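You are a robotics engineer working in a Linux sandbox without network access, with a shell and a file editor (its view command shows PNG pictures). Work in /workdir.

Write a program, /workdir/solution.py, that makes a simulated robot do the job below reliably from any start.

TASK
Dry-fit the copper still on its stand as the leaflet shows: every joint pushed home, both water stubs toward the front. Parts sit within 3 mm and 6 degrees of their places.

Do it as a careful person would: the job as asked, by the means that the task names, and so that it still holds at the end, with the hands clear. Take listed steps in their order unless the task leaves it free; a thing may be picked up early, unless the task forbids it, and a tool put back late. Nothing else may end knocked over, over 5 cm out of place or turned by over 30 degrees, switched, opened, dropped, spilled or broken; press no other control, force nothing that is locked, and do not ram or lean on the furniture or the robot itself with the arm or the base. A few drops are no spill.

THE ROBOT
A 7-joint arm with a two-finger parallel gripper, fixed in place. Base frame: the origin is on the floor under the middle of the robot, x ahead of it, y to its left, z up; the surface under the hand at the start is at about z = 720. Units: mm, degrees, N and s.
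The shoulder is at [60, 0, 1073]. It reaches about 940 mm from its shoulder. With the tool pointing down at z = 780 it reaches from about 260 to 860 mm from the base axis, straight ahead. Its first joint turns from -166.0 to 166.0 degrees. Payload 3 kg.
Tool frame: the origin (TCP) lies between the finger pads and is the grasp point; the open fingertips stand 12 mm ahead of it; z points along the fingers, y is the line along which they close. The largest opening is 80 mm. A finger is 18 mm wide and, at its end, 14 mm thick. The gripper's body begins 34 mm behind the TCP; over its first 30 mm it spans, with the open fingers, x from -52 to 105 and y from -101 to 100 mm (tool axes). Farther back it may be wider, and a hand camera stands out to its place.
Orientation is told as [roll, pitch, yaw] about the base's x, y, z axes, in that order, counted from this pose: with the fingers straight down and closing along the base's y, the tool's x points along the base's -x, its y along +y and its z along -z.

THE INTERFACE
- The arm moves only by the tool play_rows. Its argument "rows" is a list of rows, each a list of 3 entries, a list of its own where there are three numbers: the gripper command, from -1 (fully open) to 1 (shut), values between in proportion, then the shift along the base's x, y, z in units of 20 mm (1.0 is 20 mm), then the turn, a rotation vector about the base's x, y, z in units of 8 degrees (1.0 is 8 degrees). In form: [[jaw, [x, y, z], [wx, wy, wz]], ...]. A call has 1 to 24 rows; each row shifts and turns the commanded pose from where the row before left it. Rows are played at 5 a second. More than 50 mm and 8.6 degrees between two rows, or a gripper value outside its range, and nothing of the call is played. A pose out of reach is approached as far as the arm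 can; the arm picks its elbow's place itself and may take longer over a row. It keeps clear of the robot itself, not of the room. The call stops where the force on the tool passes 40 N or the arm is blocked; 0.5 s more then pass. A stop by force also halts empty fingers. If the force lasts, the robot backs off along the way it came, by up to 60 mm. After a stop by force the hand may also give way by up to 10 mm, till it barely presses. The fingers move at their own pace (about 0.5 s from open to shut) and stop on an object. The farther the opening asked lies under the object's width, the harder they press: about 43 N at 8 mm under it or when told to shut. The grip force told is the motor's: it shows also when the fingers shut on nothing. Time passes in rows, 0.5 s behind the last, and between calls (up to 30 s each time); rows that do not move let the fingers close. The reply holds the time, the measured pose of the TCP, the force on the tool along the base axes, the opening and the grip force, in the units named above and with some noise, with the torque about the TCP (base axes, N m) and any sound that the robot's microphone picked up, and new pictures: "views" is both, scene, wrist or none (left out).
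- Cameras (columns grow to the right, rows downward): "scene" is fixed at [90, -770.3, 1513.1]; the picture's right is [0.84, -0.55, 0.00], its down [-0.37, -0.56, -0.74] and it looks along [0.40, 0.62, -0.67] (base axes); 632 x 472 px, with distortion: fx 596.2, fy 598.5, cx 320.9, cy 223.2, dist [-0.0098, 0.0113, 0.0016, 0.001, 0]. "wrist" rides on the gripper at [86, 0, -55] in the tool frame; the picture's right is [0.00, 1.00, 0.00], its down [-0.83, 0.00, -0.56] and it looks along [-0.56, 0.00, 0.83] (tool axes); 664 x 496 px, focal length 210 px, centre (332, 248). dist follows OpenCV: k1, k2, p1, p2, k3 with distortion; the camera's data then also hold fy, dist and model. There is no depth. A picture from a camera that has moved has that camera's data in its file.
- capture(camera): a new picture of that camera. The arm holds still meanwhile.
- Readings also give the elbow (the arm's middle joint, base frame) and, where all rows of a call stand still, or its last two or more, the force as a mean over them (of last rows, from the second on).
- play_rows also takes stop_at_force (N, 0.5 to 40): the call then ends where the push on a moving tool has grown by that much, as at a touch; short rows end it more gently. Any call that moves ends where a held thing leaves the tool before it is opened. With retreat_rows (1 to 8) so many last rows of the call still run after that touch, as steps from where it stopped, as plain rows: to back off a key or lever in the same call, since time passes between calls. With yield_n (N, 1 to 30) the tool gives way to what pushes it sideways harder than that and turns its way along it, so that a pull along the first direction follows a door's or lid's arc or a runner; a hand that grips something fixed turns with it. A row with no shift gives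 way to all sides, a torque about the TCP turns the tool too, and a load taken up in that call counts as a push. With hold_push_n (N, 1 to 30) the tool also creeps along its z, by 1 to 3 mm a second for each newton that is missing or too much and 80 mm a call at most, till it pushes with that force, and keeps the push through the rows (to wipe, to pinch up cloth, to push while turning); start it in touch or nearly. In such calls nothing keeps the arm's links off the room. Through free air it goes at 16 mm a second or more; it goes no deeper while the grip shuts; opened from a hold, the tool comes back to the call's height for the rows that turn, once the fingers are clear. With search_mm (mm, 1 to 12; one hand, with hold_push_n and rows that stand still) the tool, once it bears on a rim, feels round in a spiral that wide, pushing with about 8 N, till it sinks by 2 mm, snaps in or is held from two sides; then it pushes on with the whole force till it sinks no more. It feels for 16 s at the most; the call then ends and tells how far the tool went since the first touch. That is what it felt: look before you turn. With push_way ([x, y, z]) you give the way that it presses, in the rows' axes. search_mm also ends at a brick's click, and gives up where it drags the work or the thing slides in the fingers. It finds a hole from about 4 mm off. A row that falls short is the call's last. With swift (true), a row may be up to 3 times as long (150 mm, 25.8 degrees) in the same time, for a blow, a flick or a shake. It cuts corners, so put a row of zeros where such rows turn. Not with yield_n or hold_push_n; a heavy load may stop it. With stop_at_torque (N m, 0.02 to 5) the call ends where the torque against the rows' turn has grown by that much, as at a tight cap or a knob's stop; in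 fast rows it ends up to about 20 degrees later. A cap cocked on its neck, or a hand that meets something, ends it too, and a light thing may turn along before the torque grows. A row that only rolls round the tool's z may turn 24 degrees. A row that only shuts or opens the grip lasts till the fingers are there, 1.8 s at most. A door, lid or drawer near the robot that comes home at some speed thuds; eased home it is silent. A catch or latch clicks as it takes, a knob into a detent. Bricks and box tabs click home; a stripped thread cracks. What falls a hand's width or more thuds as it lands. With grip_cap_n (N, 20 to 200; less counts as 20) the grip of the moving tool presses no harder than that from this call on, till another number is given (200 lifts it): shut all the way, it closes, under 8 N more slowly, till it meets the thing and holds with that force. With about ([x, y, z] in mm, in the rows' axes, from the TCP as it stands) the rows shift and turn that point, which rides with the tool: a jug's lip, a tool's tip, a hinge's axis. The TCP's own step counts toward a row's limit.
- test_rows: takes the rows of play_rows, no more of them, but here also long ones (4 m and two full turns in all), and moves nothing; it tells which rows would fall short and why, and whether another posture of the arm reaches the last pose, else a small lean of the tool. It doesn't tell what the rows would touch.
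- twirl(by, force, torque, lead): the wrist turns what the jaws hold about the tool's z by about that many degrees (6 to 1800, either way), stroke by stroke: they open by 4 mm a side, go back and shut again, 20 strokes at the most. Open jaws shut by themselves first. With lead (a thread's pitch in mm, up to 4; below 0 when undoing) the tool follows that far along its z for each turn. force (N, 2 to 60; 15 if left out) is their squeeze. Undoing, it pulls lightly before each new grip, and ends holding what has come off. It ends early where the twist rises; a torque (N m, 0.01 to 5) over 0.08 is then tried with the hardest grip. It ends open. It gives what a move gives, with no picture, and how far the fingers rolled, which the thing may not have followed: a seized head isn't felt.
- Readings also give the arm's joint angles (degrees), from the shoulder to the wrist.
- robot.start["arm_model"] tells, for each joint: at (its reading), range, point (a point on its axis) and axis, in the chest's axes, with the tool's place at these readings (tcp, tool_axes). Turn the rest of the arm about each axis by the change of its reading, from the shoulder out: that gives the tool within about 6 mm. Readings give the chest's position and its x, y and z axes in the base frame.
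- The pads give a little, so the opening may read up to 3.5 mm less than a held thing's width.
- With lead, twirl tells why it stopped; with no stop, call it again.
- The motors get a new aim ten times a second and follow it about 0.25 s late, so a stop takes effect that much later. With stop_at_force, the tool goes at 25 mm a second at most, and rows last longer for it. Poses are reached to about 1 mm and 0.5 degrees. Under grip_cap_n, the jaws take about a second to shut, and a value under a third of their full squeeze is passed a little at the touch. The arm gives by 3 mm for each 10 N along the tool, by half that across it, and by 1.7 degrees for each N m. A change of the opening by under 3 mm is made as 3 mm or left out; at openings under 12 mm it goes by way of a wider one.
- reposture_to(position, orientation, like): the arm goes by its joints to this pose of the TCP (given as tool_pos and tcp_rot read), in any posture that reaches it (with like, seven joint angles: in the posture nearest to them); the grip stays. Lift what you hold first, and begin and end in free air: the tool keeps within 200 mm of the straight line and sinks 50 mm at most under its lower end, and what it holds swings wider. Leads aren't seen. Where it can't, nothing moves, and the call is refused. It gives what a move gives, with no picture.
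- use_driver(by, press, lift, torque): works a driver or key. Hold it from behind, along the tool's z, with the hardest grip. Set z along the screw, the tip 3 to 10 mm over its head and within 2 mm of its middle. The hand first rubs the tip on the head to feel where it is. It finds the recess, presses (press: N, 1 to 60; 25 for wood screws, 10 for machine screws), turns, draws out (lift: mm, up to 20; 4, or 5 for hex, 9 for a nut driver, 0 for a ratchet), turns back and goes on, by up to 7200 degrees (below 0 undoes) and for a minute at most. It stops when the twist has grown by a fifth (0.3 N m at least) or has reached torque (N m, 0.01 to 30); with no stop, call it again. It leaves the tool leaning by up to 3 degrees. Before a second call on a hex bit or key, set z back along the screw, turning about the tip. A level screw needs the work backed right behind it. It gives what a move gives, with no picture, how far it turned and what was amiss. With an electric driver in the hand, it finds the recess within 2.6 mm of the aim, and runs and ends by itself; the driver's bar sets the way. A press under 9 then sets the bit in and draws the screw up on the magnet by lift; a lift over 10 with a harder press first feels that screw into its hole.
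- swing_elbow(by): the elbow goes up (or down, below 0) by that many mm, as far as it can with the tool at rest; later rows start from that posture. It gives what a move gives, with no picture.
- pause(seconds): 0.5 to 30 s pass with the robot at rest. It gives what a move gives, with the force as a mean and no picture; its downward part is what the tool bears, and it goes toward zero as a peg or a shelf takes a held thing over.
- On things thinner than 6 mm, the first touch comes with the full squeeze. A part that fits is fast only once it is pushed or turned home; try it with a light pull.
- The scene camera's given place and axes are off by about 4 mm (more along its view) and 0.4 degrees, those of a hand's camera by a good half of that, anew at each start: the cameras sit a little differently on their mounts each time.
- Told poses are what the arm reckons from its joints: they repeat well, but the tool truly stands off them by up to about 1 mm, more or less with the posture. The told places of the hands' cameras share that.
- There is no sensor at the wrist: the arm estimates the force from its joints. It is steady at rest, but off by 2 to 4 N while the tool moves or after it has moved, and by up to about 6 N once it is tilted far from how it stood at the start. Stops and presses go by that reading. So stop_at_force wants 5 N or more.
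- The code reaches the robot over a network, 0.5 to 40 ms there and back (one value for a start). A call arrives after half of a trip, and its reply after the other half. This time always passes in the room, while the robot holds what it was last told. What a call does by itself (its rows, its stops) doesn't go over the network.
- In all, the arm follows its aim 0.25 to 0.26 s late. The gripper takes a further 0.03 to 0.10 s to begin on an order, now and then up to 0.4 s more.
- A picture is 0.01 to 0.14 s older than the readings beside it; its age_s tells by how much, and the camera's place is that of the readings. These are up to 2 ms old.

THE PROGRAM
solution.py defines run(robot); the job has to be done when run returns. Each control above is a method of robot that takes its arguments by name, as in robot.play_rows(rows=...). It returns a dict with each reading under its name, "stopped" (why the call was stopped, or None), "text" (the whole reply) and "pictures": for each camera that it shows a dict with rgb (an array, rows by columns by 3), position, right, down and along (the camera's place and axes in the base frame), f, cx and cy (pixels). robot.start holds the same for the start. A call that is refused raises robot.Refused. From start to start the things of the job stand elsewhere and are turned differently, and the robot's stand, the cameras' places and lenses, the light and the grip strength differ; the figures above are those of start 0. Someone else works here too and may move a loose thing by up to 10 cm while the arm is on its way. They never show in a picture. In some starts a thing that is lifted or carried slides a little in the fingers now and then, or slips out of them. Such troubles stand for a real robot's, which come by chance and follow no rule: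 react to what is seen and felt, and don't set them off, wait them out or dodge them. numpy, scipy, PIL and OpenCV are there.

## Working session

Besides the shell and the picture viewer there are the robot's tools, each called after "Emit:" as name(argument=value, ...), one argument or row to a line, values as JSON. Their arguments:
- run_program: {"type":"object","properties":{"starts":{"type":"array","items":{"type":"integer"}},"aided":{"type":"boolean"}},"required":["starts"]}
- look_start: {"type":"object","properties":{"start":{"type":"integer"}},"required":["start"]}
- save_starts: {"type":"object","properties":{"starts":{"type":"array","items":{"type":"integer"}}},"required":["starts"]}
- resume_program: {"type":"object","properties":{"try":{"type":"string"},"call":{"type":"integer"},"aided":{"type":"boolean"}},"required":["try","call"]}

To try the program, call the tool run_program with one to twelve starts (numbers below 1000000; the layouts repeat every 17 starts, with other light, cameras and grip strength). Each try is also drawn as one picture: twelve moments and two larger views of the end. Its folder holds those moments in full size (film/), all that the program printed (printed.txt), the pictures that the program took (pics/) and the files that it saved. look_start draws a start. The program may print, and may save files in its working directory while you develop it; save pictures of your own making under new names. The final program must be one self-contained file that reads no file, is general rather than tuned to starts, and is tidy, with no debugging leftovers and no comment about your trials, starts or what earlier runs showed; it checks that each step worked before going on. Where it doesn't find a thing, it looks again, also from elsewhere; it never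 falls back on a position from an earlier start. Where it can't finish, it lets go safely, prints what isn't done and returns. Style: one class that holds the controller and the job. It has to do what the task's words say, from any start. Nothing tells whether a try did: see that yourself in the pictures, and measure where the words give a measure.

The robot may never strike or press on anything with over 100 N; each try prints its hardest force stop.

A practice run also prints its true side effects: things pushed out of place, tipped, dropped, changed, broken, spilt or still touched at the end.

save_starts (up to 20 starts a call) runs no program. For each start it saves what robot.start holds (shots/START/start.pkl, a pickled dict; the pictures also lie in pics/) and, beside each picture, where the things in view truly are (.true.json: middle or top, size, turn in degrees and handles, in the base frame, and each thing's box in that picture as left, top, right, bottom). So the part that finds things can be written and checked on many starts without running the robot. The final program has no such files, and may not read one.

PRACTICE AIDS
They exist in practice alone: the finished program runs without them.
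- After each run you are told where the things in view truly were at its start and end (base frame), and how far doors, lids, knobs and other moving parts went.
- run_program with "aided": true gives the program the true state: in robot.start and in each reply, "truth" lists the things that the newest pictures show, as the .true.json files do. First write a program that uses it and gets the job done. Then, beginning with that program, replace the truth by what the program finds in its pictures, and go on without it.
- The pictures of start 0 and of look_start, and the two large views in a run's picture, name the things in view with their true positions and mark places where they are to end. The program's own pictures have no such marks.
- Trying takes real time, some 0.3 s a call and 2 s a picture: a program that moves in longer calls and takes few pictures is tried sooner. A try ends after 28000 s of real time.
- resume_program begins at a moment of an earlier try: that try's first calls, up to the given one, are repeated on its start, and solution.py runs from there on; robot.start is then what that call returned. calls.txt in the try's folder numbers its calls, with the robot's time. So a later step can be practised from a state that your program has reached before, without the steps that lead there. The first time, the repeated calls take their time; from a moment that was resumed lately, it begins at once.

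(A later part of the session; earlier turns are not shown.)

```bash
cd /workdir; cat dev/src/50_handle.py
```

```text
    # ---------------------------------------------------------------- measuring closely

    @staticmethod
    def surface(part):
        return apply(part.pose, SHAPES[part.kind].points[::7])

    @staticmethod
    def top(part):
        """The upper end of a standing part's axis."""
        return apply(part.pose, (part.pose[2, 2] > 0) * SHAPES[part.kind].points[:, 2].max() * Z)

    def fit_placed(self, part, pose, views, askew=False):
        """Fits a part of the still, which stands straight or, if `askew`, may be caught on a rim."""
        body, others = SHAPES[part.kind], self.scenery(part)
        if part.kind == "pipe":
            frame = shift(apply(self.kit, SOCKET_AT + 40.3 * Z))
            standing = frame @ turn(Z, bearing(self.kit[:3, 0]))
            fits = [self.fit(PIPE_TOP, start, views, (0.001, 0.001, 1, 2, 2, 0.001), frame, (9, *CLOSE_BLURS), others)
                    for start in (standing, shift(standing[:3, 3] - pose[:3, 3]) @ pose)]
            return max(fits, key=lambda fit: fit[1])
        lean = 6 if askew else {"tee": 1.5, "jacket": 1, "swan neck": 1.5}.get(part.kind, 0.1)
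        frame = shift(apply(pose, body.points.mean(0))) @ turn(Z, bearing(pose[:3, 0 if part.kind in KEYED else 2]))
        if abs(pose[2, 2]) < 0.5:
            spread = (2, 2, 2, 0.001, 3, 8)
        else:
            spread = (2, 2, 2, 0.2 if part.kind == "swan neck" else lean, lean, 8 if part.kind in KEYED else 0.001)
        return max((self.fit(body, pose, views, spread, frame, CLOSE_BLURS[first:], others) for first in (0, 2)),
                   key=lambda fit: fit[1])

    def measure(self, part, views):
        """Fits a known part to close pictures; tells how much of its outline is where it should be."""
        kind, others = part.kind, self.scenery(part)

        def fit(start):
            if part.placed:
                return self.fit_placed(part, start, views)
            return self.fit_resting(kind, start, views, others, CLOSE_BLURS)

        pose, quality = self.best_turned(kind, part.pose, views, others, fit)
        if self.upset and not part.placed and quality < CLEAR:
            pose, quality = self.fit_leaning(kind, part.pose, views, others, (pose, quality))
        self.say("measure", part.kind, quality, *difference(part.pose, pose), part=(part.kind, pose))  #D
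        if quality > SEEN:
            part.pose = pose
        return quality

    def find_seam(self, boiler, views):
        """Turns the boiler's frame to its row of rivets or, if the pictures do not show it, to the next side to try."""
        frames = [boiler.pose @ turn(Z, degrees) for degrees in range(360)]
        rivets, outward = np.array([apply(frame, RIVETS) for frame in frames]), np.array(frames)[:, None, :3, 0]
        spots = weights = 0
        for view in views:
            fine, coarse = (cv2.GaussianBlur(view.rgb.mean(2), (0, 0), blur) for blur in (0.9, 2))
            dots = np.sqrt(cv2.GaussianBlur((fine - coarse) ** 2, (0, 0), 1.3))
            pixels, _, seen = self.project(view, rivets)
            rays = (view.tool @ self.mount)[:3, 3] - rivets
            seen &= ((rays * outward).sum(2) > 0.3 * norm(rays, axis=2))
            seen &= ~self.behind_hand(view, rivets.reshape(-1, 3)).reshape(seen.shape)
            spots += seen * np.log(cv2.remap(dots, np.float32(pixels), None, cv2.INTER_LINEAR) + 0.05)
            weights += seen
        score = np.where(weights.sum(1) >= 3, spots.sum(1) / np.maximum(weights.sum(1), 1), np.nan)
        if np.isfinite(score).any() and np.nanmax(score) > np.nanmedian(score) + 1:
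            boiler.pose = frames[np.nanargmax(score)]
        else:
            boiler.pose = boiler.pose @ turn(Z, bearing(self.kit[:3, 1]) - bearing(boiler.pose[:3, 0]) + 60)
        self.say("seam", np.nanmax(score) - np.nanmedian(score), bearing(boiler.pose[:3, 0]) + 90, part=("boiler", boiler.pose))  #D

    def is_gone(self, part, views, within=380):
        """Whether the pictures show a part's place well, and the part is not there."""
        body, others, telling = SHAPES[part.kind], self.scenery(part), []
        middle = self.surface(part).mean(0)
        for view in views:
            eye = (view.tool @ self.mount)[:3, 3]
            found = norm(eye - middle) < within and self.edges(body, part.pose, view, 3, others)
            if found and found.share > 0.6:
                telling.append(view)
        if not telling:
            return False
        quality = self.fit(body, part.pose, telling, (1, 1, 0.5, 0.1, 0.1, 0.1), None, (1.6, 0.9, 0.6), others)[1]
        if quality < 0.36: self.say("is_gone?", part.kind, quality, len(telling))  #D
        return quality < GONE

    def fit_in_hand(self, pose, views, spread, blurs=(2, 1.2, 0.8, 0.6), frame=np.eye(4)):
        """Fits the held part in the tool's frame; tells the share and the number of outline points that are seen."""
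        body = SHAPES[self.held.kind]
        riding = [Record(**vars(view) | dict(tool=np.eye(4), held=[])) for view in views]
        pose, quality = self.fit(body, pose, riding, spread, frame, blurs)
        found = self.edges(body, pose, riding[0], 2, ())
        return Record(pose=pose, quality=quality, count=quality * len(found.points) if found else 0)

    def follow_slide(self, views, least=1.0):
        """Takes over the held part's new place in the hand, if it has clearly slid by more than `least` mm."""
        part, look, down = self.held, self.held.look, -self.tool[2, :3] * (1, 0, 1)
        kept = self.fit_in_hand(look.pose, views, (0.1,) * 6)
        self.say("held", part.kind, look.quality, kept.quality)  #D
        if kept.quality > 0.8 * look.quality:
            return
        fits = []
        for spread, slides in ((SLIDING, [shift(far * down) for far in (0, 5, 11, -5)]),
                               (SWINGING, [turn(Y, degrees) for degrees in (0, -9, 9)])):
            fits += [self.fit_in_hand(slide @ look.pose, views, spread, blurs)
                     for slide, blurs in product(slides, (CLOSE_BLURS[2:], (8, *CLOSE_BLURS)))]
            best = max(fits, key=lambda fit: fit.count * (1 - norm(difference(look.pose, fit.pose)) / 100))
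            if best.quality > 0.88 * look.quality:
                break
        slide, points = best.pose @ inv(look.pose), apply(look.pose, SHAPES[part.kind].points)
        visible = (apply(slide, points) - points) @ SIGHT_LINE[:3, :3] * (1, 1, 0.25)
        if best.count > 1.2 * kept.count and best.quality > SEEN and norm(visible, axis=1).max() > least:
            part.in_hand, part.look = slide @ part.in_hand, best
            self.say("SLID", best.quality, *difference(np.eye(4), slide))  #D

    def follow_roll(self, views, suspected):
        """Takes over how far the held swan neck has rolled about its tube; a slight roll counts only if suspected."""
        part, tube = self.held, self.held.look.pose @ shift(SWAN_TUBE)
        kept = self.fit_in_hand(part.look.pose, views, (0.4, 0.2, 0.4, 0.01, 0.1, 0.1), frame=tube)
        starts = [kept.pose @ turn(X, side * degrees, SWAN_TUBE)
                  for side, degrees in product((-1, 1), (1, 6, 14, 24, 36, 50, 65, 80, 95))]
        best = max((self.fit_in_hand(start, views, (0.2, 0.1, 0.2, 5, 0.05, 0.05), frame=tube) for start in starts),
                   key=lambda fit: fit.count)
        roll = difference(np.eye(4), inv(kept.pose) @ best.pose)[1][0]
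        self.say("roll", roll, best.count / max(1, kept.count))  #D
        if best.count > (1.04 if suspected else 1.12) * kept.count and abs(roll) > (2 if suspected else 5):
            part.in_hand, part.look = part.in_hand @ turn(X, roll, SWAN_TUBE), best
            self.say("ROLLED")  #D

    # ---------------------------------------------------------------- picking up and setting down

    def probe(self, *poses, force, pace=0.8):
        """Feels its way along poses; tells whether it got there without meeting that much force."""
        return self.play(self.paced(poses, pace), rest=1, stop_at_force=force)

    def has_room(self, poses, opening, cloud):
        """Whether the hand can go through these poses without touching anything."""
        hand = np.concatenate([HAND_BOXES, self.finger_boxes(opening)])
        passed = self.follow(self.joints, self.line(self.tool, *poses))
        return (all(self.gap(pose, hand, cloud) > 0 for pose in poses)
                and passed is not None and self.arm_gap(passed, cloud).min() > 0)

    def grip(self, part, plan):
        """Measures a part from close by and shuts the fingers on it."""
        part.pose, hold = plan.pose, plan.hold
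        self.opening = hold.opening
        self.tried.append(plan.pick.corners[1])
        self.travel(plan.pick.joints)
        grip = inv(part.pose) @ plan.pick.corners[1]
        views = self.look_across(self.surface(part))
        part.doubted = self.measure(part, views) < SEEN
        for other in self.parts:
            if other is not part and not other.placed and not other.renewed and self.is_gone(other, views):
                other.doubted = True
        if any(other.doubted for other in self.parts):
            raise Setback("a part is no longer where it was")
        cloud, sweep = self.obstacles(without=[part]), self.finger_boxes(hold.opening, hold.width)
        shifted = [shift(along * Z) @ grip for along in (-1, 1, -2, 2)]
        grip = max([grip] + [other for other in shifted if self.clears_part(part.kind, other, hold)],
                   key=lambda grip: min(1.2, self.gap(part.pose @ grip, sweep, cloud)))
        tool = part.pose @ grip
        if not self.has_room([tool @ shift(-30 * Z), tool], hold.opening, cloud):
            raise Setback(f"no room for the hand at the {part.kind}")
        self.settle(tool @ shift(-30 * Z))
        part.doubted = True
        if not self.probe(tool, force=8, pace=5):
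            raise Setback(f"the fingers met something on the way to the {part.kind}")
        self.settle(tool)
        self.set_fingers(0)
        self.say("gripped", self.reading["width"], hold.width, *difference(tool, self.tool))  #D
        if abs(self.reading["width"] - hold.width) > 3.5 or self.reading["width"] < 1:
            raise Setback(f"the fingers did not shut well on the {part.kind}")
        step, spin = difference(np.eye(4), inv(self.tool) @ tool)
        part.in_hand = moved(np.eye(4), step * (1, 0, 1), spin * Y) @ inv(grip)
        part.look = Record(pose=part.in_hand, quality=0.55)
        self.held, part.width, part.doubted = part, self.reading["width"], False
        part.opening, self.tried = hold.opening, self.tried[:-1]

    def pick(self, part, plan):
        """Grips a part, notes how it looks in the hand and lifts it."""
        self.grip(part, plan)
        views = [self.snap()]
        self.follow_slide(views, least=2)
        part.look = self.fit_in_hand(part.in_hand, views, (0.5, 0.3, 0.5, 0.5, 0.5, 0.5))
        self.glide(shift(LIFTS.get(part.kind, 35) * Z) @ self.aim, pace=8)

    def let_go(self):
        """Opens the fingers and draws the hand back."""
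        part, self.held = self.held, None
        part.pose = self.tool @ part.in_hand
        self.set_fingers(part.opening)
        self.glide(self.aim @ shift(-HOVER * Z), pace=12)

    def swing(self, goal, lift=1.5):
        """Lifts the held part a little and turns it about its own origin to the goal's bearing."""
        part = self.held
        start = self.aim @ part.in_hand
        goal = shift((start[2, 3] - goal[2, 3]) * Z) @ goal
        arc = [shift(lift * Z) @ between(start, goal, share) for share in np.linspace(0, 1, 12)]
        self.glide(*arc @ inv(part.in_hand), pace=8)

    def twist(self, part, degrees):
        """Turns a loose standing part about its own axis, if the hand can."""
        goal = part.pose @ turn(Z, degrees)
        plan = self.plan_nudge(part, goal)
        if plan:
            self.grip(part, plan)
            self.swing(shift(part.pose[:3, 3] - goal[:3, 3]) @ goal)
            self.probe(shift(-2 * Z) @ self.aim, force=6)
            self.let_go()

    def shove(self, part):
        """Pushes a part that the hand cannot grip to where there is more room."""
        way, part.doubted, self.upset = self.plan_shove(part), True, True
        if not way:
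            raise Setback(f"no way to get at the {part.kind}")
        _, start, end = way.corners
        self.opening = 0
        self.tried.append(start)
        self.travel(way.joints)
        self.say("shove", *difference(start, end))  #D
        if self.probe(start, force=8, pace=5):
            self.probe(end, force=8, pace=4)
        self.glide(self.aim @ shift(-HOVER * Z), pace=12)
        part.pose = shift(end[:3, 3] - start[:3, 3]) @ part.pose

    def set_down(self, rests):
        """Puts the held part on a free place of the board, resting in one of these ways or else as it hangs."""
        part, cloud = self.held, self.obstacles()
        hold = Record(pose=inv(part.in_hand), width=part.width, opening=part.opening)
        hanging = inv(self.kit) @ self.tool @ part.in_hand
        for rest, above in [*product(rests, (0, 6)), *product([hanging], (6, 20, 45))]:
            for seat in self.free_seats(part, rest, above)[:25]:
                ways = self.ways_to_place(seat, hold, self.spins(part.kind, seat.pose), cloud)
                for way in sorted(ways.values(), key=lambda way: way.cost)[:3]:
                    self.work_out(way, cloud)
                    if np.isfinite(way.cost):
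                        self.travel(way.joints)
                        self.follow_slide([self.snap()])
                        tool = way.corners[1] @ inv(hold.pose) @ inv(part.in_hand)
                        self.settle(shift(25 * Z) @ tool)
                        self.probe(shift(-(6 + above) * Z) @ tool, force=6, pace=2)
                        self.let_go()
                        part.pose, part.doubted = self.steadied(part.kind, part.pose), rest is hanging
                        return
        raise Setback(f"no place to put the {part.kind} down")

    # ---------------------------------------------------------------- making the joints

    def height(self, tool, out):
        """How far the tool is from a pose, against the way in."""
        return np.dot(self.tool[:3, 3] - tool[:3, 3], out)

    def line_up(self, index, spin, attempt):
        """Measures a step's seat and the held part; returns the seat and the tool's pose there."""
        seat, part = self.seat(index), self.held
        views = self.look_across(self.mouth(seat))
        for base in seat.bases:
            self.measure(base, views)
        self.follow_slide(views)
        if index == SWAN_NECK:
            self.follow_roll(views, suspected=attempt > 0)
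        part.in_hand = self.fit_in_hand(part.in_hand, views, (0.2, 0.2, 0.01, 0.02, 0.02, 0.02), frame=SIGHT_LINE).pose
        seat = self.seat(index)
        tool = seat.pose @ turn(Z, spin) @ inv(part.in_hand)
        way_in = [shift(far * seat.out) @ tool for far in (seat.gates[0], 2)]
        if not self.has_room(way_in, part.width, self.obstacles()):
            raise Setback(f"the {part.kind} has to be gripped anew")
        return seat, tool

    def enter(self, tool, out, gate, hops, guess=np.zeros(3), pivot=None):
        """Feels for the way past a rim `gate` mm before the seat; returns the tool's seat in line with it.

        The part's foot is tried at places round the guess: shifted there, or swung there about a pivot.
        """
        across = np.linalg.svd([out])[2][1:]
        for hop in hops:
            aside = guess + 0.7 * (hop @ across)
            if pivot is None:
                trial = shift(aside) @ tool
            else:
                hinge = apply(tool @ self.held.in_hand, pivot * Z)
                trial = turn(np.degrees(np.cross(aside, out)) / pivot, about=hinge) @ tool
            self.settle(shift(out * (gate + 2.5)) @ trial, within=0.5)
            self.probe(shift(out * (gate - 5)) @ trial, force=8, pace=1)
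            self.say("enter", gate, aside, self.height(trial, out), (self.tool[:3, 3] - trial[:3, 3]) @ across.T)  #D
            if self.height(trial, out) < gate - 2.7:
                return trial
            self.play([shift(2.5 * out) @ self.aim])
        return None

    def push_home(self, tool, out):
        """Slides the held part to its seat and presses it on."""
        if self.height(tool, out) > 4:
            self.probe(shift(2 * out) @ tool, force=10, pace=5)
        for force in (12, 22):
            self.probe(shift(-12 * out) @ tool, force=force, pace=1 if self.height(tool, out) < 20 else 3)
            self.say("push", force, self.height(tool, out), bool(self.reading["stopped"]))  #D
            if self.height(tool, out) < 1.5:
                return

    def start_lowering(self, seat, tool, attempt):
        """Gets a part that goes on from above past its first rim."""
        entered = self.enter(tool, seat.out, seat.gates[0], HOPS[:(7, 19, 37)[attempt]])
        if entered is None or seat.index > RISER:
            return None if entered is None else tool
        drift = (apply(self.kit, BOILER_AT) - seat.pose[:3, 3]) * (1, 1, 0)
        return shift(drift * min(1, 0.8 / (norm(drift) + 1e-9))) @ entered

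    def finish_lowering(self, seat, tool):
        """Takes a part down its guide, past the rim of a loose part on the pipe if there is one, and home."""
        if len(seat.gates) > 1 and self.height(tool, seat.out) > 6:
            gate = seat.gates[1]
            guess = self.top(seat.bases[1]) - seat.pose[:3, 3] - gate * seat.out
            guess *= min(1, 2.2 / norm(guess))
            if not self.probe(shift((gate + 3) * seat.out) @ tool, force=10, pace=5):
                self.probe(shift((gate + 3) * seat.out) @ tool, force=20, pace=3)
            stuck = self.height(tool, seat.out) > gate + 10
            if stuck or self.enter(tool, seat.out, gate, HOPS[:19], guess, 51 if seat.keyed else None) is None:
                self.probe(shift(gate * seat.out) @ tool, force=8)
                return
        self.push_home(tool, seat.out)

    def give(self, seat):
        """How far a tee yields to a push on its branch, as the pipe rocks in its socket."""
        return 0.042 * (seat.pose[2, 3] - self.fitted[PIPE].pose[2, 3])

    def start_plugging(self, seat, tool, attempt):
        """Gets a water stub into its tee, which gives way and can turn."""
        trial = shift(0.5 * (HOPS[attempt] @ seat.pose[:3, :2].T)) @ tool
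        self.settle(shift(seat.out * (seat.gates[0] + 2.5)) @ trial, within=0.5)
        self.probe(shift((1.5 - self.give(seat)) * seat.out) @ trial, force=7, pace=1)
        self.say("plug", attempt, self.height(tool, seat.out), self.give(seat), bool(self.reading["stopped"]))  #D
        return tool if self.height(tool, seat.out) < (seat.gates[0] - self.give(seat)) / 2 else None

    def finish_plugging(self, seat, tool):
        """Turns the tee to the front by its stub, pushes the stub home and levers the upper tee upright."""
        front = -self.kit[:3, 1]
        axis = apply(seat.bases[0].pose, BRANCH[:3, 3])
        middle = np.r_[apply(self.kit, SOCKET_AT)[:2], axis[2]]
        square = shift(middle - axis) @ aligning(seat.out, front, axis) @ tool
        self.glide(tool, square, pace=1.5)
        self.probe(shift(-(self.give(seat) + 1) * front) @ square, force=9, pace=1)
        self.say("pushed", self.height(square, front), bool(self.reading["stopped"]))  #D
        if seat.index == UPPER_STUB:
            lifted, eased = (turn(np.cross(front, Z), up, about=middle + 21 * front) @ square for up in (10, -3))
            self.glide(shift(self.height(square, front) * front) @ lifted, pace=3)
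            self.glide(shift(0.5 * front + 0.7 * Z) @ lifted, pace=1, rest=2)
            self.glide(shift(0.3 * front) @ eased, pace=1, rest=1)

    def dipped(self, seat, tool):
        """The tool's pose with the swan neck's pipe end lower than its riser end."""
        return turn(seat.pose[:3, 1], 3, about=apply(seat.pose, SWAN_ENDS[1])) @ tool

    def start_bridging(self, seat, tool, attempt):
        """Sets one end of the swan neck on the pipe, draws the pipe upright and lowers the other end over the riser.

        A swan neck that misses a rim rolls away in the fingers, so it counts as on only if it bears a push.
        """
        lean = (self.top(seat.bases[1]) - apply(seat.pose, SWAN_ENDS[1])) * (1, 1, 0)
        if self.enter(self.dipped(seat, tool), Z, seat.gates[0], HOPS[:(7, 7, 19, 19)[attempt]], lean) is None:
            return None
        level = shift((seat.gates[0] - 5) * Z)
        for hop in HOPS[:7 if attempt else 1]:
            trial = shift(0.7 * np.r_[hop, 0]) @ tool
            self.settle(level @ self.dipped(seat, trial), within=0.5)
            self.probe(level @ trial, force=6, pace=0.5)
            off = difference(level @ trial, self.tool)
            self.say("levelled", hop, *off, bool(self.reading["stopped"]))  #D
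            if off[0][2] < 1.4 and abs(off[1] @ seat.pose[:3, 1]) < 0.7:
                self.probe(shift(-8 * Z) @ trial, force=10, pace=1)
                self.say("bears", self.height(trial, Z), bool(self.reading["stopped"]))  #D
                if self.height(trial, Z) > -4:
                    return trial
                break
        self.probe(shift((seat.gates[0] + 3) * Z) @ trial, force=15, pace=2)
        return None

    def method(self, index):
        """How a step's joint is begun and finished, and how often it is tried."""
        if index in WATER_STUBS:
            return self.start_plugging, self.finish_plugging, 7
        if index == SWAN_NECK:
            return self.start_bridging, self.finish_lowering, 4
        return self.start_lowering, self.finish_lowering, 3

    def place(self, index, plan):
        """Carries the held part to its seat and makes the joint; looks anew after each miss."""
        start, finish, attempts = self.method(index)
        self.tried.append(plan.place.corners[1])
        self.travel(plan.place.joints)
        stand_off = self.aim
        for attempt in range(attempts):
            seat, tool = self.line_up(index, plan.spin, attempt)
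            entered = start(seat, tool, attempt)
            if entered is not None:
                self.fitted[index], self.held.placed = self.held, True
                finish(seat, entered)
                self.let_go()
                return
            self.glide(shift(10 * seat.out) @ self.aim, stand_off, pace=5)
        raise Setback(f"the {self.held.kind} did not find its joint")

    def reseat(self, index):
        """Grips a part that is already in its place again, turns it to the front and pushes it home."""
        part, seat = self.fitted[index], self.seat(index)
        goal = seat.pose if seat.keyed or index == BOILER else spun_like(seat.pose, part.pose)
        plan = self.plan_nudge(part, goal) or self.plan_nudge(part, goal := between(part.pose, goal, 0.5))
        if not plan:
            raise Setback(f"no way to grip the {part.kind} again")
        self.grip(part, plan)
        if index not in WATER_STUBS:
            self.swing(goal)
        self.method(index)[1](seat, goal @ inv(part.in_hand))
        self.let_go()
```

```bash
cd /workdir; cat dev/src/60_job.py
```

```text
    # ---------------------------------------------------------------- keeping track of the parts

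    def survey(self):
        """Finds the kit and all its parts, and the camera's true place on the hand."""
        self.parts, self.opening = [], 80.0
        self.glide(shift(max(1, 1090 - self.tool[2, 3]) * Z) @ self.tool, pace=40)
        self.find_kit(look_round=self.tries[SURVEY] > 1)
        guess, views = self.kit[:3, 3], self.overview()
        quality = self.calibrate(views)
        self.say("kit", quality)  #D
        if quality < (CLEAR if self.tries[SURVEY] < 4 else SEEN):
            self.mount, self.false_lead = CAMERA_MOUNT, guess
            raise Setback("the stand was not found")
        self.find_parts(views, KIT)
        self.calibrate_closely(views)
        for part in self.parts:  #D
            self.say("found", part.kind, part.score, part=(part.kind, part.pose))  #D
        self.done.add(SURVEY)
        for part in self.parts:
            part.doubted = part.score < SURE
        if self.missing() or any(part.doubted for part in self.parts):
            self.take_stock(views)

    def calibrate_closely(self, views):
        """Fits the camera's place on the hand and the socket's place from four sides."""
        top, back = apply(self.kit, SOCKET_AT + 75 * Z), bearing(self.kit[:3, 1])
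        close = [self.look_from(self.viewpoints(top, 130, back + way, slant, (off, 30)))
                 for way, slant, off in ((80, 35, 35), (0, 60, 25), (0, 10, 45), (-80, 35, 35))]
        kit, quality = self.fit(SOCKET, self.kit, views + close, (5, 5, 5, 0.02, 0.02, 0.02),
                                self.kit @ shift(SOCKET_AT), (8, *CLOSE_BLURS), self.scenery()[1:], calibrate=True)
        self.say("calibrated", quality, *difference(self.kit, kit), *difference(CAMERA_MOUNT, self.mount), apply(kit, SOCKET_AT))  #D
        if quality < SEEN:
            raise Setback("the stand's socket was not found")
        self.clutter = apply(kit @ inv(self.kit), self.clutter)
        self.move_kit(kit)

    def move_kit(self, kit):
        """Takes over a new pose of the kit, and of the parts with it."""
        for part in self.parts:
            part.pose = kit @ inv(self.kit) @ part.pose
        self.kit = kit

    def missing(self):
        return list((Counter(KIT) - Counter(part.kind for part in self.parts)).elements())

    def look_round(self, point, distance, slant):
        """Pictures of a place from three sides."""
        back = bearing(self.kit[:3, 1]) + 15 * (sum(self.tries.values()) % 3 - 1)
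        return [self.look_from(self.viewpoints(point, distance, back + way, slant)) for way in (-60, 0, 60)]

    def take_stock(self, views=None):
        """Looks over the table, forgets what is no longer in its place and searches for it."""
        views = views or self.overview(swing=20 * (sum(self.tries.values()) % 3 - 1))
        kit, quality = self.fit(STAND, self.kit, views, (10, 10, 0.1, 0.02, 0.02, 2), None, CLOSE_BLURS,
                                self.scenery()[1:])
        self.say("kit again", quality, *difference(self.kit, kit))  #D
        if quality > SEEN and norm(kit[:2, 3] - self.kit[:2, 3]) > 3:
            self.move_kit(kit)
        gone = [part for part in self.parts if not part.placed and (part.doubted or self.is_gone(part, views, 520))]
        for index, part in sorted(self.fitted.items(), reverse=True):
            if any(index in STEPS[other].bases for other in self.fitted):
                continue
            if part.doubted or self.is_gone(part, views, 520):
                gone.append(self.fitted.pop(index))
                self.done -= {index, CHECK}
        self.parts = [part for part in self.parts if not any(part is other for other in gone)]
        known, wanted = len(self.parts), self.missing()
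        guesses = self.find_parts(views, wanted)
        self.say("stock: gone", [part.kind for part in gone], "found", [(part.kind, round(float(part.score), 2)) for part in guesses])  #D
        unsure = [part for part in guesses if part.score < SURE]
        if unsure or self.missing():
            for part in (unsure + [part for part in gone if part.kind in self.missing()])[:3]:
                views = views + self.look_round(np.r_[self.surface(part).mean(0)[:2], self.kit[2, 3]], 250, 25)
            self.parts = self.parts[:known]
            self.find_parts(views, wanted, self.upset)
        for part in self.parts[known:]:
            part.renewed = any(norm(part.pose[:3, 3] - other.pose[:3, 3]) < 10 for other in gone)
            self.say("found", part.kind, part.score, part.pose[:3, 3], part.pose[:3, 2], part=(part.kind, part.pose))  #D
        self.say("missing", self.missing())  #D

    # ---------------------------------------------------------------- the job

    def seat(self, index):
        """Where a step's part belongs, by the parts that carry it as they really stand."""
        step = STEPS[index]
        bases = [self.fitted[base] for base in step.bases]
        base = bases[0].pose if bases else self.kit
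        if index in THREADED:
            base = aligning(Z, base[:3, 2], base[:3, 3]) @ shift(base[:3, 3] - self.kit[:3, 3]) @ self.kit
        pose = base @ step.place
        if index == SWAN_NECK:
            riser = self.top(bases[0])
            heading = turn(Z, bearing(apply(self.kit, SOCKET_AT) - riser))
            pose = shift(riser - step.gates[0] * Z) @ heading @ shift(SWAN_ENDS[1])
        elif len(bases) > 1:
            pose = shift(pose[:3, 2] * (self.top(bases[1])[2] - step.gates[1] - pose[2, 3])) @ pose
        out = pose[:3, 2] * (1 if pose[2, 2] > -0.5 else -1)
        return Record(index=index, kind=step.kind, bases=bases, pose=pose, out=out, gates=step.gates,
                      keyed=step.kind == "tee")

    @staticmethod
    def mouth(seat):
        """Points round the rims that a part meets first on the way to its seat."""
        points = apply(seat.pose, SHAPES[seat.kind].points)
        along = points @ seat.out
        return points[along < along.min() + 0.5] + seat.gates[0] * seat.out

    def choose(self, seat):
        """The loose part that rests most nearly as it has to sit."""
        def misfit(part):
            rise = abs(part.pose[2, 2]) if part.kind in REVERSIBLE else part.pose[2, 2]
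            return abs(rise - seat.pose[2, 2]) + norm(part.pose[:3, 3] - seat.pose[:3, 3]) / 5000

        loose = [part for part in self.parts if part.kind == seat.kind and not part.placed]
        if not loose:
            raise Setback(f"no {seat.kind} was found")
        return min(loose, key=misfit)

    @staticmethod
    def rests(seat):
        """The ways to set a seat's part down from which it can be brought to the seat, the best first."""
        rise, lying = seat.pose[2, 2], ON_ITS_SIDE.get(seat.kind, [LYING])
        return lying if seat.kind == "pipe" or abs(rise) < 0.5 else [UPRIGHT if rise > 0 else UPSIDE_DOWN, *lying]

    def bring(self, index):
        """Picks a step's part up and fits it; where no one grip does both, it is put down on the way."""
        seat = self.seat(index)
        part = self.choose(seat)
        plan = self.plan(part, [seat])
        if plan and seat.keyed and plan.spin and abs(part.pose[2, 2]) > 0.9:
            self.twist(part, -wrap(plan.spin))
            plan = self.plan(part, [seat])
        if plan:
            self.say("plan", STEPS[index].name, plan.cost, plan.hold.pose[:3, 3], plan.hold.pose[:3, 2], plan.spin)  #D
            self.pick(part, plan)
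            self.place(index, plan)
            return
        for rest in [*self.rests(seat), (inv(self.kit) @ part.pose)]:
            if plan := self.plan(part, self.free_seats(part, rest)[:12:5], makeshift=True):
                self.say("staging", STEPS[index].name, plan.cost, plan.hold.pose[:3, 3], plan.hold.pose[:3, 2], angle(rest[:3, 2], Z))  #D
                self.pick(part, plan)
                self.set_down([rest])
                return
        self.shove(part)
        self.take_stock()

    def inspect(self, index, part, views):
        """Fits a part at its seat, or caught on the rim before it; tells how well it is seen there."""
        seat = self.seat(index)
        home = spun_like(seat.pose, part.pose)
        rim = 0 if index == LOWER_TEE else seat.gates[-1]
        pose, quality = self.best_turned(part.kind, part.pose, views, self.scenery(part),
                                         lambda start: self.fit_placed(part, start, views))
        starts = [(home, False, 0.02), (shift(rim * seat.out) @ home, False, 0.05),
                  (shift(rim / 2 * seat.out) @ home, True, 0.07)]
        if quality < SEEN and seat.keyed:
            starts += [(start @ turn(Z, spin), False, 0.05) for start, *_ in starts[:2] for spin in range(30, 360, 30)]
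        fits = [(pose, quality)]
        for start, askew, handicap in starts:
            pose, quality = self.fit_placed(part, start, views, askew)
            fits.append((pose, quality - handicap))
        pose, quality = max(fits, key=lambda fit: fit[1])
        self.say("inspect", STEPS[index].name, tuple(fit[1] for fit in fits[:4]), *difference(seat.pose, pose), part=(part.kind, pose))  #D
        if quality > SEEN:
            part.pose = pose
        return quality

    def is_home(self, index):
        """Whether a part, as last measured, is on its seat and points the right way."""
        part, seat = self.fitted[index], self.seat(index)
        ends = SWAN_ENDS if index == SWAN_NECK else np.zeros((1, 3))
        along = (apply(part.pose, ends) - seat.pose[:3, 3]) @ seat.out
        askew = abs(wrap(bearing(part.pose[:3, 2 if index in WATER_STUBS else 0]) - bearing(-self.kit[:3, 1])))
        return along.max() < 2.4 and norm(part.pose[:3, 3] - seat.pose[:3, 3]) < 5 and askew <= FACING.get(index, 180)

    def verify(self, index, views):
        """Measures a part that has been fitted; the step is done if it is home or will not get any nearer."""
        part = self.fitted[index]
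        for base in self.seat(index).bases if index in THREADED + WATER_STUBS else ():
            self.measure(base, views)
        if self.inspect(index, part, views) < SEEN or index == BOILER:
            views = self.look_round(self.surface(part).mean(0), 170, 55)
            part.doubted = self.inspect(index, part, views) < SEEN
        if part.doubted:
            raise Setback(f"the {part.kind} is not on its seat")
        if index == BOILER:
            self.find_seam(part, views)
        part.home = self.is_home(index)
        part.misses += not part.home
        if part.home or part.misses > (7 if index == BOILER else 3):
            self.done.add(index)
            self.tried = []
        if not part.home: self.say("NOT HOME", STEPS[index].name)  #D

    def do_step(self, index):
        if index in self.fitted and index not in (BOILER, *THREADED, *WATER_STUBS):
            self.fitted.pop(index).placed = False
        if index in self.fitted:
            self.reseat(index)
        else:
            self.bring(index)
        if index in self.fitted:
            self.verify(index, self.look_across(self.surface(self.fitted[index])))

    def check_still(self):
        """Looks the whole still over, and reopens the steps of water stubs that have shifted."""
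        back = bearing(self.kit[:3, 1])
        views = [self.look_from(self.viewpoints(apply(self.kit, (95, -25, height)), 160, back + way, 55))
                 for way, height in ((60, 120), (60, 250), (-10, 250), (-10, 120))]
        if any(self.is_gone(part, views) for part in self.parts):
            raise Setback("a part has left its seat")
        self.done.add(CHECK)
        for index in WATER_STUBS:
            self.done.remove(index)
            self.verify(index, views)
            if index not in self.done:
                self.done.discard(CHECK)

    def recover(self, index):
        """Frees the hand after a setback and finds out how things stand."""
        part, bumped = self.held, self.reading["stopped"]
        self.upset |= bool(part or bumped)
        if part and self.is_holding() and not part.placed:
            self.set_down(self.rests(self.seat(index)))
        else:
            if part:
                self.held, part.pose, part.doubted = None, self.tool @ part.in_hand, True
                if not part.placed:
                    part.pose = shift((self.kit[2, 3] - self.surface(part)[:, 2].min()) * Z) @ part.pose
            self.set_fingers(self.reading["width"] + 20)
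            cloud = self.obstacles(without=[other for other in self.parts if other is part])
            for retreat in (shift(-HOVER * self.aim[:3, 2]), shift(HOVER * Z)):
                if self.is_free([retreat @ self.aim], 10, cloud):
                    self.glide(retreat @ self.aim, pace=12)
        for part in self.parts:
            if part.doubted and 0 <= index < CHECK and part.kind == STEPS[index].kind:
                self.look_on_seat(index, part)
        if index == CHECK or bumped or self.missing() or any(part.doubted for part in self.parts):
            self.take_stock()

    def look_on_seat(self, index, part):
        """Finds out whether a part that was lost over its seat has come to rest there."""
        seat = self.seat(index)
        if part is self.fitted.get(index) or (not part.placed and index not in self.fitted and norm(
                np.cross(part.pose[:3, 3] - seat.pose[:3, 3], seat.out)) < 15):
            part.pose = spun_like(seat.pose, part.pose)
            views = self.look_round(self.surface(part).mean(0), 170, 55)
            if self.inspect(index, part, views) > SEEN + 0.1:
                self.fitted[index], part.placed, part.doubted = part, True, False
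                self.verify(index, views)

    def next_step(self):
        return min(set(range(SURVEY, CHECK + 1)) - self.done, default=None)

    def build(self):
        """Does the steps in their order, each until it is seen to be done."""
        trouble = None
        while (index := self.next_step()) is not None and self.tries[index] < ATTEMPTS:
            self.tries[index] += 1
            try:
                if trouble and index != SURVEY:
                    self.recover(index)
                elif index == SURVEY:
                    self.survey()
                elif index == CHECK:
                    self.check_still()
                else:
                    self.do_step(index)
                trouble = None
                self.checkpoint()  #D
            except (Setback, ValueError, self.robot.Refused) as error:
                self.say("SETBACK", type(error).__name__ * (type(error) is not Setback), error)  #D
                trouble = error
        self.leave(index)
        undone = [step.name for i, step in enumerate(STEPS) if i not in self.done or not self.fitted[i].home]
        if undone:
            print("Not done:", ", ".join(undone), f"({trouble})" if trouble else "")
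        else:
            print("The still is dry-fitted.")

    def leave(self, index):
        """Puts down what the hand may still hold, and takes the hand away from the still."""
        try:
            if self.held and self.is_holding() and not self.held.placed:
                self.set_down(self.rests(self.seat(index)))
            elif self.held:
                self.let_go()
            if self.parts:
                self.look_from(self.viewpoints(apply(self.kit, (300, -90, 0)), 450, bearing(self.kit[:3, 1]), 12))
        except (Setback, self.robot.Refused) as error:
            print("The hand could not be cleared:", error)

    def say(self, *words, **more):  #D
        pass  #D

    def checkpoint(self):  #D
        pass  #D


def run(robot):
    StillBuilder(robot).build()
```

```bash
cd /workdir; grep -n "route(\|travel(" dev/src/*.py; cat dev/ed.py; sed -n 285,301p dev/src/00_head.py; sed -n 1,56p dev/src/10_arm.py; cat dev/src/20_see.py
```

```text
dev/src/10_arm.py:197:    def route(self, goal, cloud):
dev/src/10_arm.py:304:    def travel(self, goal):
dev/src/10_arm.py:307:        if not any(all(self.trace(leg, cloud) for leg in self.route(goal, cloud)) for _ in range(5)):
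dev/src/20_see.py:215:                        self.travel(joints)
dev/src/50_handle.py:145:        self.travel(plan.pick.joints)
dev/src/50_handle.py:217:        self.travel(way.joints)
dev/src/50_handle.py:235:                        self.travel(way.joints)
dev/src/50_handle.py:388:        self.travel(plan.place.joints)
def sub(p,a,b,cnt=1):
    p='/workdir/dev/src/'+p; s=open(p).read(); assert a in s,(p,a); open(p,'w').write(s.replace(a,b) if cnt==0 else s.replace(a,b,cnt))
def block(p,a,b,new):
    p='/workdir/dev/src/'+p; s=open(p).read(); i=s.index(a); j=s.index(b,i) if b else len(s); open(p,'w').write(s[:i]+new+s[j:])
        self.aim = self.tool
        self.opening = 80.0
        model = robot.start["arm_model"]
        self.shoulder = np.add(robot.start["chest position"], model["point"][0])
        self.mount = CAMERA_MOUNT
        self.kit = None
        self.false_lead = np.zeros(3)
        self.parts = []
        self.fitted = {}
        self.done = set()
        self.tries = Counter()
        self.tried = []
        self.held = None
        self.upset = False
        self.tones = {}
        self.lens = self.view(robot.start["pictures"]["wrist"], robot.start)
        self.clutter = np.zeros((0, 3))

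    # ---------------------------------------------------------------- the arm's model

    def link_frames(self, joints):
        """The frames of the seven links and of the tool, for an array of postures."""
        joints = np.atleast_2d(joints)
        frame, frames = shift(self.shoulder), []
        for reading, (a, d, alpha, sign, offset) in zip(joints.T, LINKS):
            theta, alpha = np.radians(sign * reading + offset), np.radians(alpha)
            c, s, ca, sa = np.cos(theta), np.sin(theta), np.cos(alpha), np.sin(alpha)
            step = np.zeros((len(joints), 4, 4))
            step[:, :3, 0] = np.stack([c, s * ca, s * sa], 1)
            step[:, :3, 1] = np.stack([-s, c * ca, c * sa], 1)
            step[:, :, 2:] = ((0, a), (-sa, -sa * d), (ca, ca * d), (0, 1))
            frame = frame @ step
            frames.append(frame)
        return np.stack(frames + [frame @ FLANGE], 1)

    def tool_at(self, joints):
        return self.link_frames(joints)[0, 7]

    def in_reach(self, pose):
        return norm(apply(pose, -FLANGE[:3, 3]) - self.shoulder) < 800

    def solve(self, joints, pose, rounds=6, relax=0.0):
        """Leads postures to a tool pose by least joint motion; tells which of them arrive."""
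        joints = np.array(joints, float, ndmin=2)
        signs = np.array([link[3] for link in LINKS])[:, None]
        half_range = np.ptp(JOINT_RANGE, axis=1) / 2
        for left in range(rounds, -1, -1):
            frames = self.link_frames(joints)
            tool, axes = frames[:, 7], frames[:, :7, :3, 2] * signs
            spin = Rotation.from_matrix(pose[:3, :3] @ tool[:, :3, :3].transpose(0, 2, 1)).as_rotvec()
            error = np.c_[(pose[:3, 3] - tool[:, :3, 3]) / 300, spin]
            if not left or (not relax and abs(error).max() < 3e-4):
                break
            levers = (tool[:, None, :3, 3] - frames[:, :7, :3, 3]) / 300
            jacobian = np.concatenate([np.cross(axes, levers), axes], 2)
            inverse = jacobian @ inv(jacobian.transpose(0, 2, 1) @ jacobian + 1e-3 * np.eye(6))
            step = np.degrees(inverse @ error[..., None])
            if relax and left > 3:
                off = (joints - JOINT_RANGE.mean(1)) / half_range
                wish = (relax * ((EASY_POSTURE - joints) * (0.3, 1, 1, 0, 0.3, 0.3, 0) - 150 * off ** 7))[..., None]
                step += wish - inverse @ (jacobian.transpose(0, 2, 1) @ wish)
            joints += step[..., 0] / np.maximum(1, abs(step).max(1) / 25)
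            if relax:
                joints = np.clip(joints, *JOINT_RANGE.T)
        inside = ((joints >= JOINT_RANGE[:, 0] - 3) & (joints <= JOINT_RANGE[:, 1] + 3)).all(1)
        return joints, inside & (norm(error, axis=1) < 4e-3)

    def postures(self, pose):
        """Different postures that reach a pose, the handiest first."""
        way = bearing(pose[:3, 3] - 200 * pose[:3, 2] - self.shoulder)
        seeds = [(way + swing, 10, -swing, 115, roll, 65, wrist)
                 for swing, roll, wrist in product((-45, 45), (-70, 0, 70), (-140, -45, 50))]
        eased, ok = self.solve(seeds + [self.joints], pose, 22, relax=0.2)

    # ---------------------------------------------------------------- pictures and outlines

    def view(self, picture, reading):
        """A wrist picture with the tool's pose, as brightness and two colour differences."""
        left, _, right = np.linalg.svd(np.c_[picture["right"], picture["down"], picture["along"]])
        tool = shift(reading["tool_pos"])
        tool[:3, :3] = left @ right @ CAMERA_MOUNT[:3, :3].T
        rgb = picture["rgb"].astype(np.float32)
        rgb *= 110 / max(rgb[:300].mean(), 30)
        image = cv2.GaussianBlur(rgb @ np.float32([[.33, 1.1, .3], [.45, -1.1, .3], [.22, 0, -.6]]), (0, 0), 0.5)
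        grain = np.median(norm(image[:300, 1:] - image[:300, :-1], axis=2))
        return Record(tool=tool, rgb=rgb, image=image, grain=grain, opening=reading["width"], held=self.carried(),
                      focus=picture["f"], centre=np.array([picture["cx"], picture["cy"]]) - 0.5)

    def carried(self):
        """What the hand holds, as a list of bodies with their poses in the tool's frame."""
        return [(SHAPES[self.held.kind], self.held.in_hand)] if self.held else []

    def snap(self):
        """A wrist picture or, with a grainy camera, the mean of several."""
        count = int(np.clip((self.lens.grain / 1.15) ** 2, 1, 4))
        pictures = [self.robot.capture(camera="wrist")["pictures"]["wrist"] for _ in range(count)]
        return self.view(pictures[0] | dict(rgb=np.mean([picture["rgb"] for picture in pictures], 0)), self.reading)

    def project(self, view, points):
        """Pixels, depths and whether the points are inside the picture."""
        local = apply(inv(view.tool @ self.mount), points)
        depth = np.maximum(local[..., 2:], 1)
        pixels = local[..., :2] / depth * view.focus + view.centre
        inside = (local[..., 2] > 15) & ((pixels > 4) & (pixels < 2 * view.centre - 4)).all(-1)
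        return pixels, depth, inside

    @staticmethod
    def behind_boxes(points, eye, boxes, grow):
        rays = (eye - points)[:, None]
        rays = np.where(abs(rays) < 1e-9, 1e-9, rays)
        a, b = (boxes[:, 0] - grow - points[:, None]) / rays, (boxes[:, 1] + grow - points[:, None]) / rays
        enter, leave = np.minimum(a, b).max(2), np.maximum(a, b).min(2)
        return ((enter < leave) & (leave > 0.003) & (enter < 1)).any(1)

    def behind_hand(self, view, points):
        to_tool = inv(view.tool)
        boxes = np.concatenate([HAND_BOXES[:1], self.finger_boxes(view.opening)])
        points, eye = apply(to_tool, points), self.mount[:3, 3]
        hidden = [self.behind(body, pose, points, eye) for body, pose in view.held]
        return np.any([self.behind_boxes(points, eye, boxes, 0.8), *hidden], 0)

    def behind(self, body, pose, points, eye):
        """Which points a body hides from the eye."""
        hidden = self.behind_boxes(apply(inv(pose), points), apply(inv(pose), eye), body.boxes, -0.2)
        for shell in body.lathes:
            to_shell = inv(pose @ shell.frame)
            start = apply(to_shell, points)
            ray = apply(to_shell, eye) - start
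            length = norm(ray, axis=1, keepdims=True)
            ray /= length
            radius, height = shell.profile[:, 0] - 0.4, shell.profile[:, 1].copy()
            height[[0, -1]] += 0.15, -0.15
            rise = np.maximum(np.diff(height), 1e-3)
            slope = np.diff(radius) / rise
            here, change = radius[:-1] + slope * (start[:, 2:] - height[:-1]), slope * ray[:, 2:]
            a = (ray[:, :2] ** 2).sum(1, keepdims=True) - change ** 2 + 1e-12
            b = (ray[:, :2] * start[:, :2]).sum(1, keepdims=True) - here * change
            root = b * b - a * ((start[:, :2] ** 2).sum(1, keepdims=True) - here ** 2)
            for side in (1, -1):
                far = (side * np.sqrt(np.maximum(root, 0)) - b) / a
                share = (start[:, 2:] + far * ray[:, 2:] - height[:-1]) / rise
                hidden |= ((root > 0) & (far > 0.3) & (far < length) & (share >= 0) & (share <= 1)).any(1)
        return hidden

    def outline(self, body, pose, eye, spacing):
        """Points on a body's visible edges, with tangents, outward directions and polarity.

        The polarity is 1 at a bore's edge (darker inside), -1 at the rim round it and 0 elsewhere.
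        """
        pieces = []

        def add(frame, points, tangents, outward, polarity):
            tangents, outward = (np.broadcast_to(v, points.shape) @ frame[:3, :3].T for v in (tangents, outward))
            pieces.append((apply(frame, points), tangents, outward, np.full(len(points), polarity)))

        def add_line(frame, a, b, outward):
            count = int(np.clip(norm(b - a) / spacing, 1, 40))
            add(frame, a + (np.arange(count)[:, None] + 0.5) / count * (b - a), b - a, outward, 0)

        for shell in body.lathes:
            frame, profile = pose @ shell.frame, shell.profile
            seen_from = apply(inv(frame), eye)
            rings = {i: (*corner, 0) for i, corner in enumerate(profile) if i not in shell.smooth}
            for end, bore, side in ((0, shell.bores[0], -1), (len(profile) - 1, shell.bores[1], 1)):
                if bore and side * (seen_from[2] - profile[end, 1]) > 0:
                    rings[end], rings[-1 - end] = (*profile[end], -1), (bore, profile[end, 1], 1)
            for radius, height, polarity in rings.values():
                around = np.linspace(0, 2 * np.pi, int(np.clip(2 * np.pi * radius / spacing, 10, 90)), endpoint=False)
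                outward = np.c_[np.cos(around), np.sin(around), 0 * around]
                add(frame, outward * radius + height * Z, np.cross(Z, outward), outward, polarity)
            for (r0, z0), (r1, z1) in zip(profile, profile[1:]):
                if z1 - z0 > 3:
                    cosine = (r0 + (r1 - r0) / (z1 - z0) * (seen_from[2] - z0)) / (norm(seen_from[:2]) + 1e-9)
                    for side in (1, -1) if abs(cosine) < 1 else ():
                        around = np.arctan2(seen_from[1], seen_from[0]) + side * np.arccos(cosine)
                        outward = np.array([np.cos(around), np.sin(around), 0])
                        add_line(frame, outward * r0 + z0 * Z, outward * r1 + z1 * Z, outward)
        for (x0, y0, _), (x1, y1, top) in body.boxes:
            corners = np.array([(x0, y0, top), (x1, y0, top), (x1, y1, top), (x0, y1, top)])
            for a, b in zip(corners, np.roll(corners, 1, 0)):
                add_line(pose, a, b, np.cross(Z, b - a))
        points, *rest = (np.concatenate(column) for column in zip(*pieces))
        seen = ~self.behind(body, pose, points, eye)
        return [column[seen] for column in (points, *rest)]

    def edges(self, body, pose, view, reach, others):
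        """Looks across the outline, `reach` pixels either way, for edges in the picture."""
        camera = view.tool @ self.mount
        eye = camera[:3, 3]
        spacing = max(1.5, 3 * norm(eye - apply(pose, body.points.mean(0))) / view.focus)
        points, tangents, outward, polarity = self.outline(body, pose, eye, spacing)
        pixels, depth, seen = self.project(view, points)
        seen &= ~self.behind_hand(view, points)
        for other, other_pose in others:
            if seen.any():
                seen[seen] = ~self.behind(other, other_pose, points[seen], eye)
        if seen.sum() < 5:
            return None
        share = seen.mean()
        points, tangents, outward, polarity, pixels, depth = (
            column[seen] for column in (points, tangents, outward, polarity, pixels, depth))
        slope = (view.focus * camera[:3, :2].T - (pixels - view.centre)[..., None] * camera[:3, 2]) / depth[..., None]
        along = (slope @ tangents[..., None])[..., 0]
        along /= norm(along, axis=1, keepdims=True) + 1e-9
        across = along[:, ::-1] * (1, -1)
        across *= np.where(np.einsum("ni,nij,nj->n", across, slope, outward) < 0, -1, 1)[:, None]
        offsets = np.arange(-reach - 1, reach + 1.1, 0.5)
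        profile = 0
        for side in (-1, 0, 1):
            where = np.float32((pixels + side * along)[:, None] + offsets[:, None] * across[:, None])
            profile += cv2.remap(view.image, where, None, cv2.INTER_CUBIC, borderMode=cv2.BORDER_REPLICATE) / 3
        change = profile[:, 2:] - profile[:, :-2]
        strength = norm(change, axis=2)
        before, here, after = strength[:, :-2], strength[:, 1:-1], strength[:, 2:]
        peak = (here > before) & (here >= after)
        weight = peak * (here ** 2 / (here ** 2 + (2.5 + 0.8 * view.grain) ** 2)) ** 2
        weight *= np.where(polarity[:, None] * change[:, 1:-1, 0] < 0, 0.1, 1)
        place = offsets[2:-2] + peak * 0.25 * (before - after) / np.minimum(before - 2 * here + after, -1e-6)
        return Record(points=points, place=place, weight=weight, view=view, share=share,
                      gain=np.einsum("ni,nij->nj", across, slope))

    @staticmethod
    def match(found, expected, blur):
        """For each outline point the edge near its expected offset, and how sure that is."""
        near = found.weight * np.exp(-0.5 * ((found.place - expected[:, None]) / blur) ** 2)
        total = near.sum(1)
        return (near * found.place).sum(1) / (total + 1e-9), total / (total + 0.15) * found.weight.max(1)

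    def fit(self, body, pose, views, spread, frame=None, blurs=(3, 1.6, 0.9, 0.6), others=(), prior=None,
            calibrate=False):
        """Fits a body's pose to the pictures; returns it with the share of the outline that is seen.

        `spread` tells how far the pose may stray from `prior` along and about the axes of `frame`.
        With `calibrate` the camera's place on the hand is fitted too.
        """
        frame = shift(pose[:3, 3]) if frame is None else frame
        prior = pose if prior is None else prior
        stiffness = np.r_[spread, (4, 4, 4, 0.5, 0.5, 0.5)][:12 if calibrate else 6] ** -2.0
        for blur in blurs:
            seen = [self.edges(body, pose, view, int(2 * blur + 2), others) for view in views]
            seen = [found for found in seen if found]
            if not seen:
                return pose, 0.0
            stray = np.concatenate(difference(np.eye(4), inv(frame) @ pose @ inv(prior) @ frame))
            if calibrate:
                stray = np.r_[stray, np.concatenate(difference(np.eye(4), inv(CAMERA_MOUNT) @ self.mount))]
            for found in seen:
                movers = [(frame, 1)] + [(found.view.tool @ self.mount, -1)] * calibrate
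                found.rows = np.hstack([sign * effect @ mover[:3, :3] for mover, sign in movers for effect in (
                    found.gain, np.radians(np.cross(found.points - mover[:3, 3], found.gain)))])
            step = np.zeros(len(stiffness))
            for _ in range(5):
                matrix, vector = np.diag(stiffness), -stiffness * stray
                for found in seen:
                    offset, weight = self.match(found, found.rows @ step, blur)
                    weighted = found.rows.T * weight / max(blur, 1) ** 2
                    matrix, vector = matrix + weighted @ found.rows, vector + weighted @ offset
                step = np.linalg.solve(matrix, vector)
            pose = frame @ shift(step[:3]) @ turn(step[3:6]) @ inv(frame) @ pose
            if calibrate:
                self.mount = self.mount @ shift(step[6:9]) @ turn(step[9:])
        hits = [(found.weight * np.exp(-(found.place - (found.rows @ step)[:, None]) ** 2)).max(1) for found in seen]
        return pose, np.concatenate(hits).mean()

    def viewpoints(self, point, distance, azimuth, slant, off_axis=(25, 10, 40)):
        """Tool poses from which the camera sees a point, those nearest the wish first.

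        The camera looks along `azimuth` and `slant` degrees off the vertical; the point lies
        `off_axis` degrees from the fingers' direction.
        """
        options = []
        for swing, lean, (rank, off), farther in product(range(-180, 180, 20), (0, -15, 15, 30), enumerate(off_axis),
                                                        (1, 1.3, 1.7)):
            cost = abs(swing) / 30 + abs(lean) / 15 + rank * 0.7 + 5 * (farther - 1)
            options.append((cost, azimuth + swing, slant + lean, off, distance * farther))
        for _, way, lean, off, far in sorted(options):
            eye = apply(shift(point) @ turn(Z, way) @ turn(Y, -lean), far * Z)
            yield shift(eye) @ turn(Z, way) @ turn(Y, off - lean) @ FINGERS_DOWN @ shift(-self.mount[:3, 3])

    def look_from(self, poses, margin=25):
        """Goes to the first of these poses that is free and in easy reach, and takes a picture."""
        cloud, poses = self.obstacles(), list(poses)
        hand = np.concatenate([HAND_BOXES, self.finger_boxes(self.opening)])
        for limit, pose in [*product([2.2], poses[:80]), *product([np.inf], poses)]:
            if self.in_reach(pose) and self.gap(pose, hand, cloud) >= margin:
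                for joints in self.postures(pose):
                    if self.awkwardness(joints) < limit and self.all_gap(joints, cloud) >= margin:
                        self.travel(joints)
                        self.play([], rest=1)
                        return self.snap()
        raise Setback("no place to look from")

    def look_across(self, points):
        """Pictures of some points from both sides of the hand's place, to which it comes back."""
        home, cloud, views = self.aim, self.obstacles(), []
        lens = vars(self.lens) | dict(opening=self.reading["width"], held=self.carried())

        def handicap(pose):
            view = Record(**lens | dict(tool=pose))
            offset = (inv(home) @ pose)[:3, 3]
            seen = self.project(view, points)[2] & ~self.behind_hand(view, points)
            return abs(abs(offset[1]) - 40) / 50 + norm(offset[::2]) / 120 - 2 * seen.mean()

        for side in (1, -1):
            options = [shift(up * Z) @ home @ shift((0, side * across, -back))
                       for across, back, up in product((0, 20, 40, 60), (0, 30, 60, 90), (0, 35))]
            pose = next((pose for pose in sorted(options, key=handicap) if self.is_free([home, pose], 12, cloud)), home)
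            self.glide(home, pose, rest=2)
            views.append(self.snap())
        self.glide(home)
        return views
```

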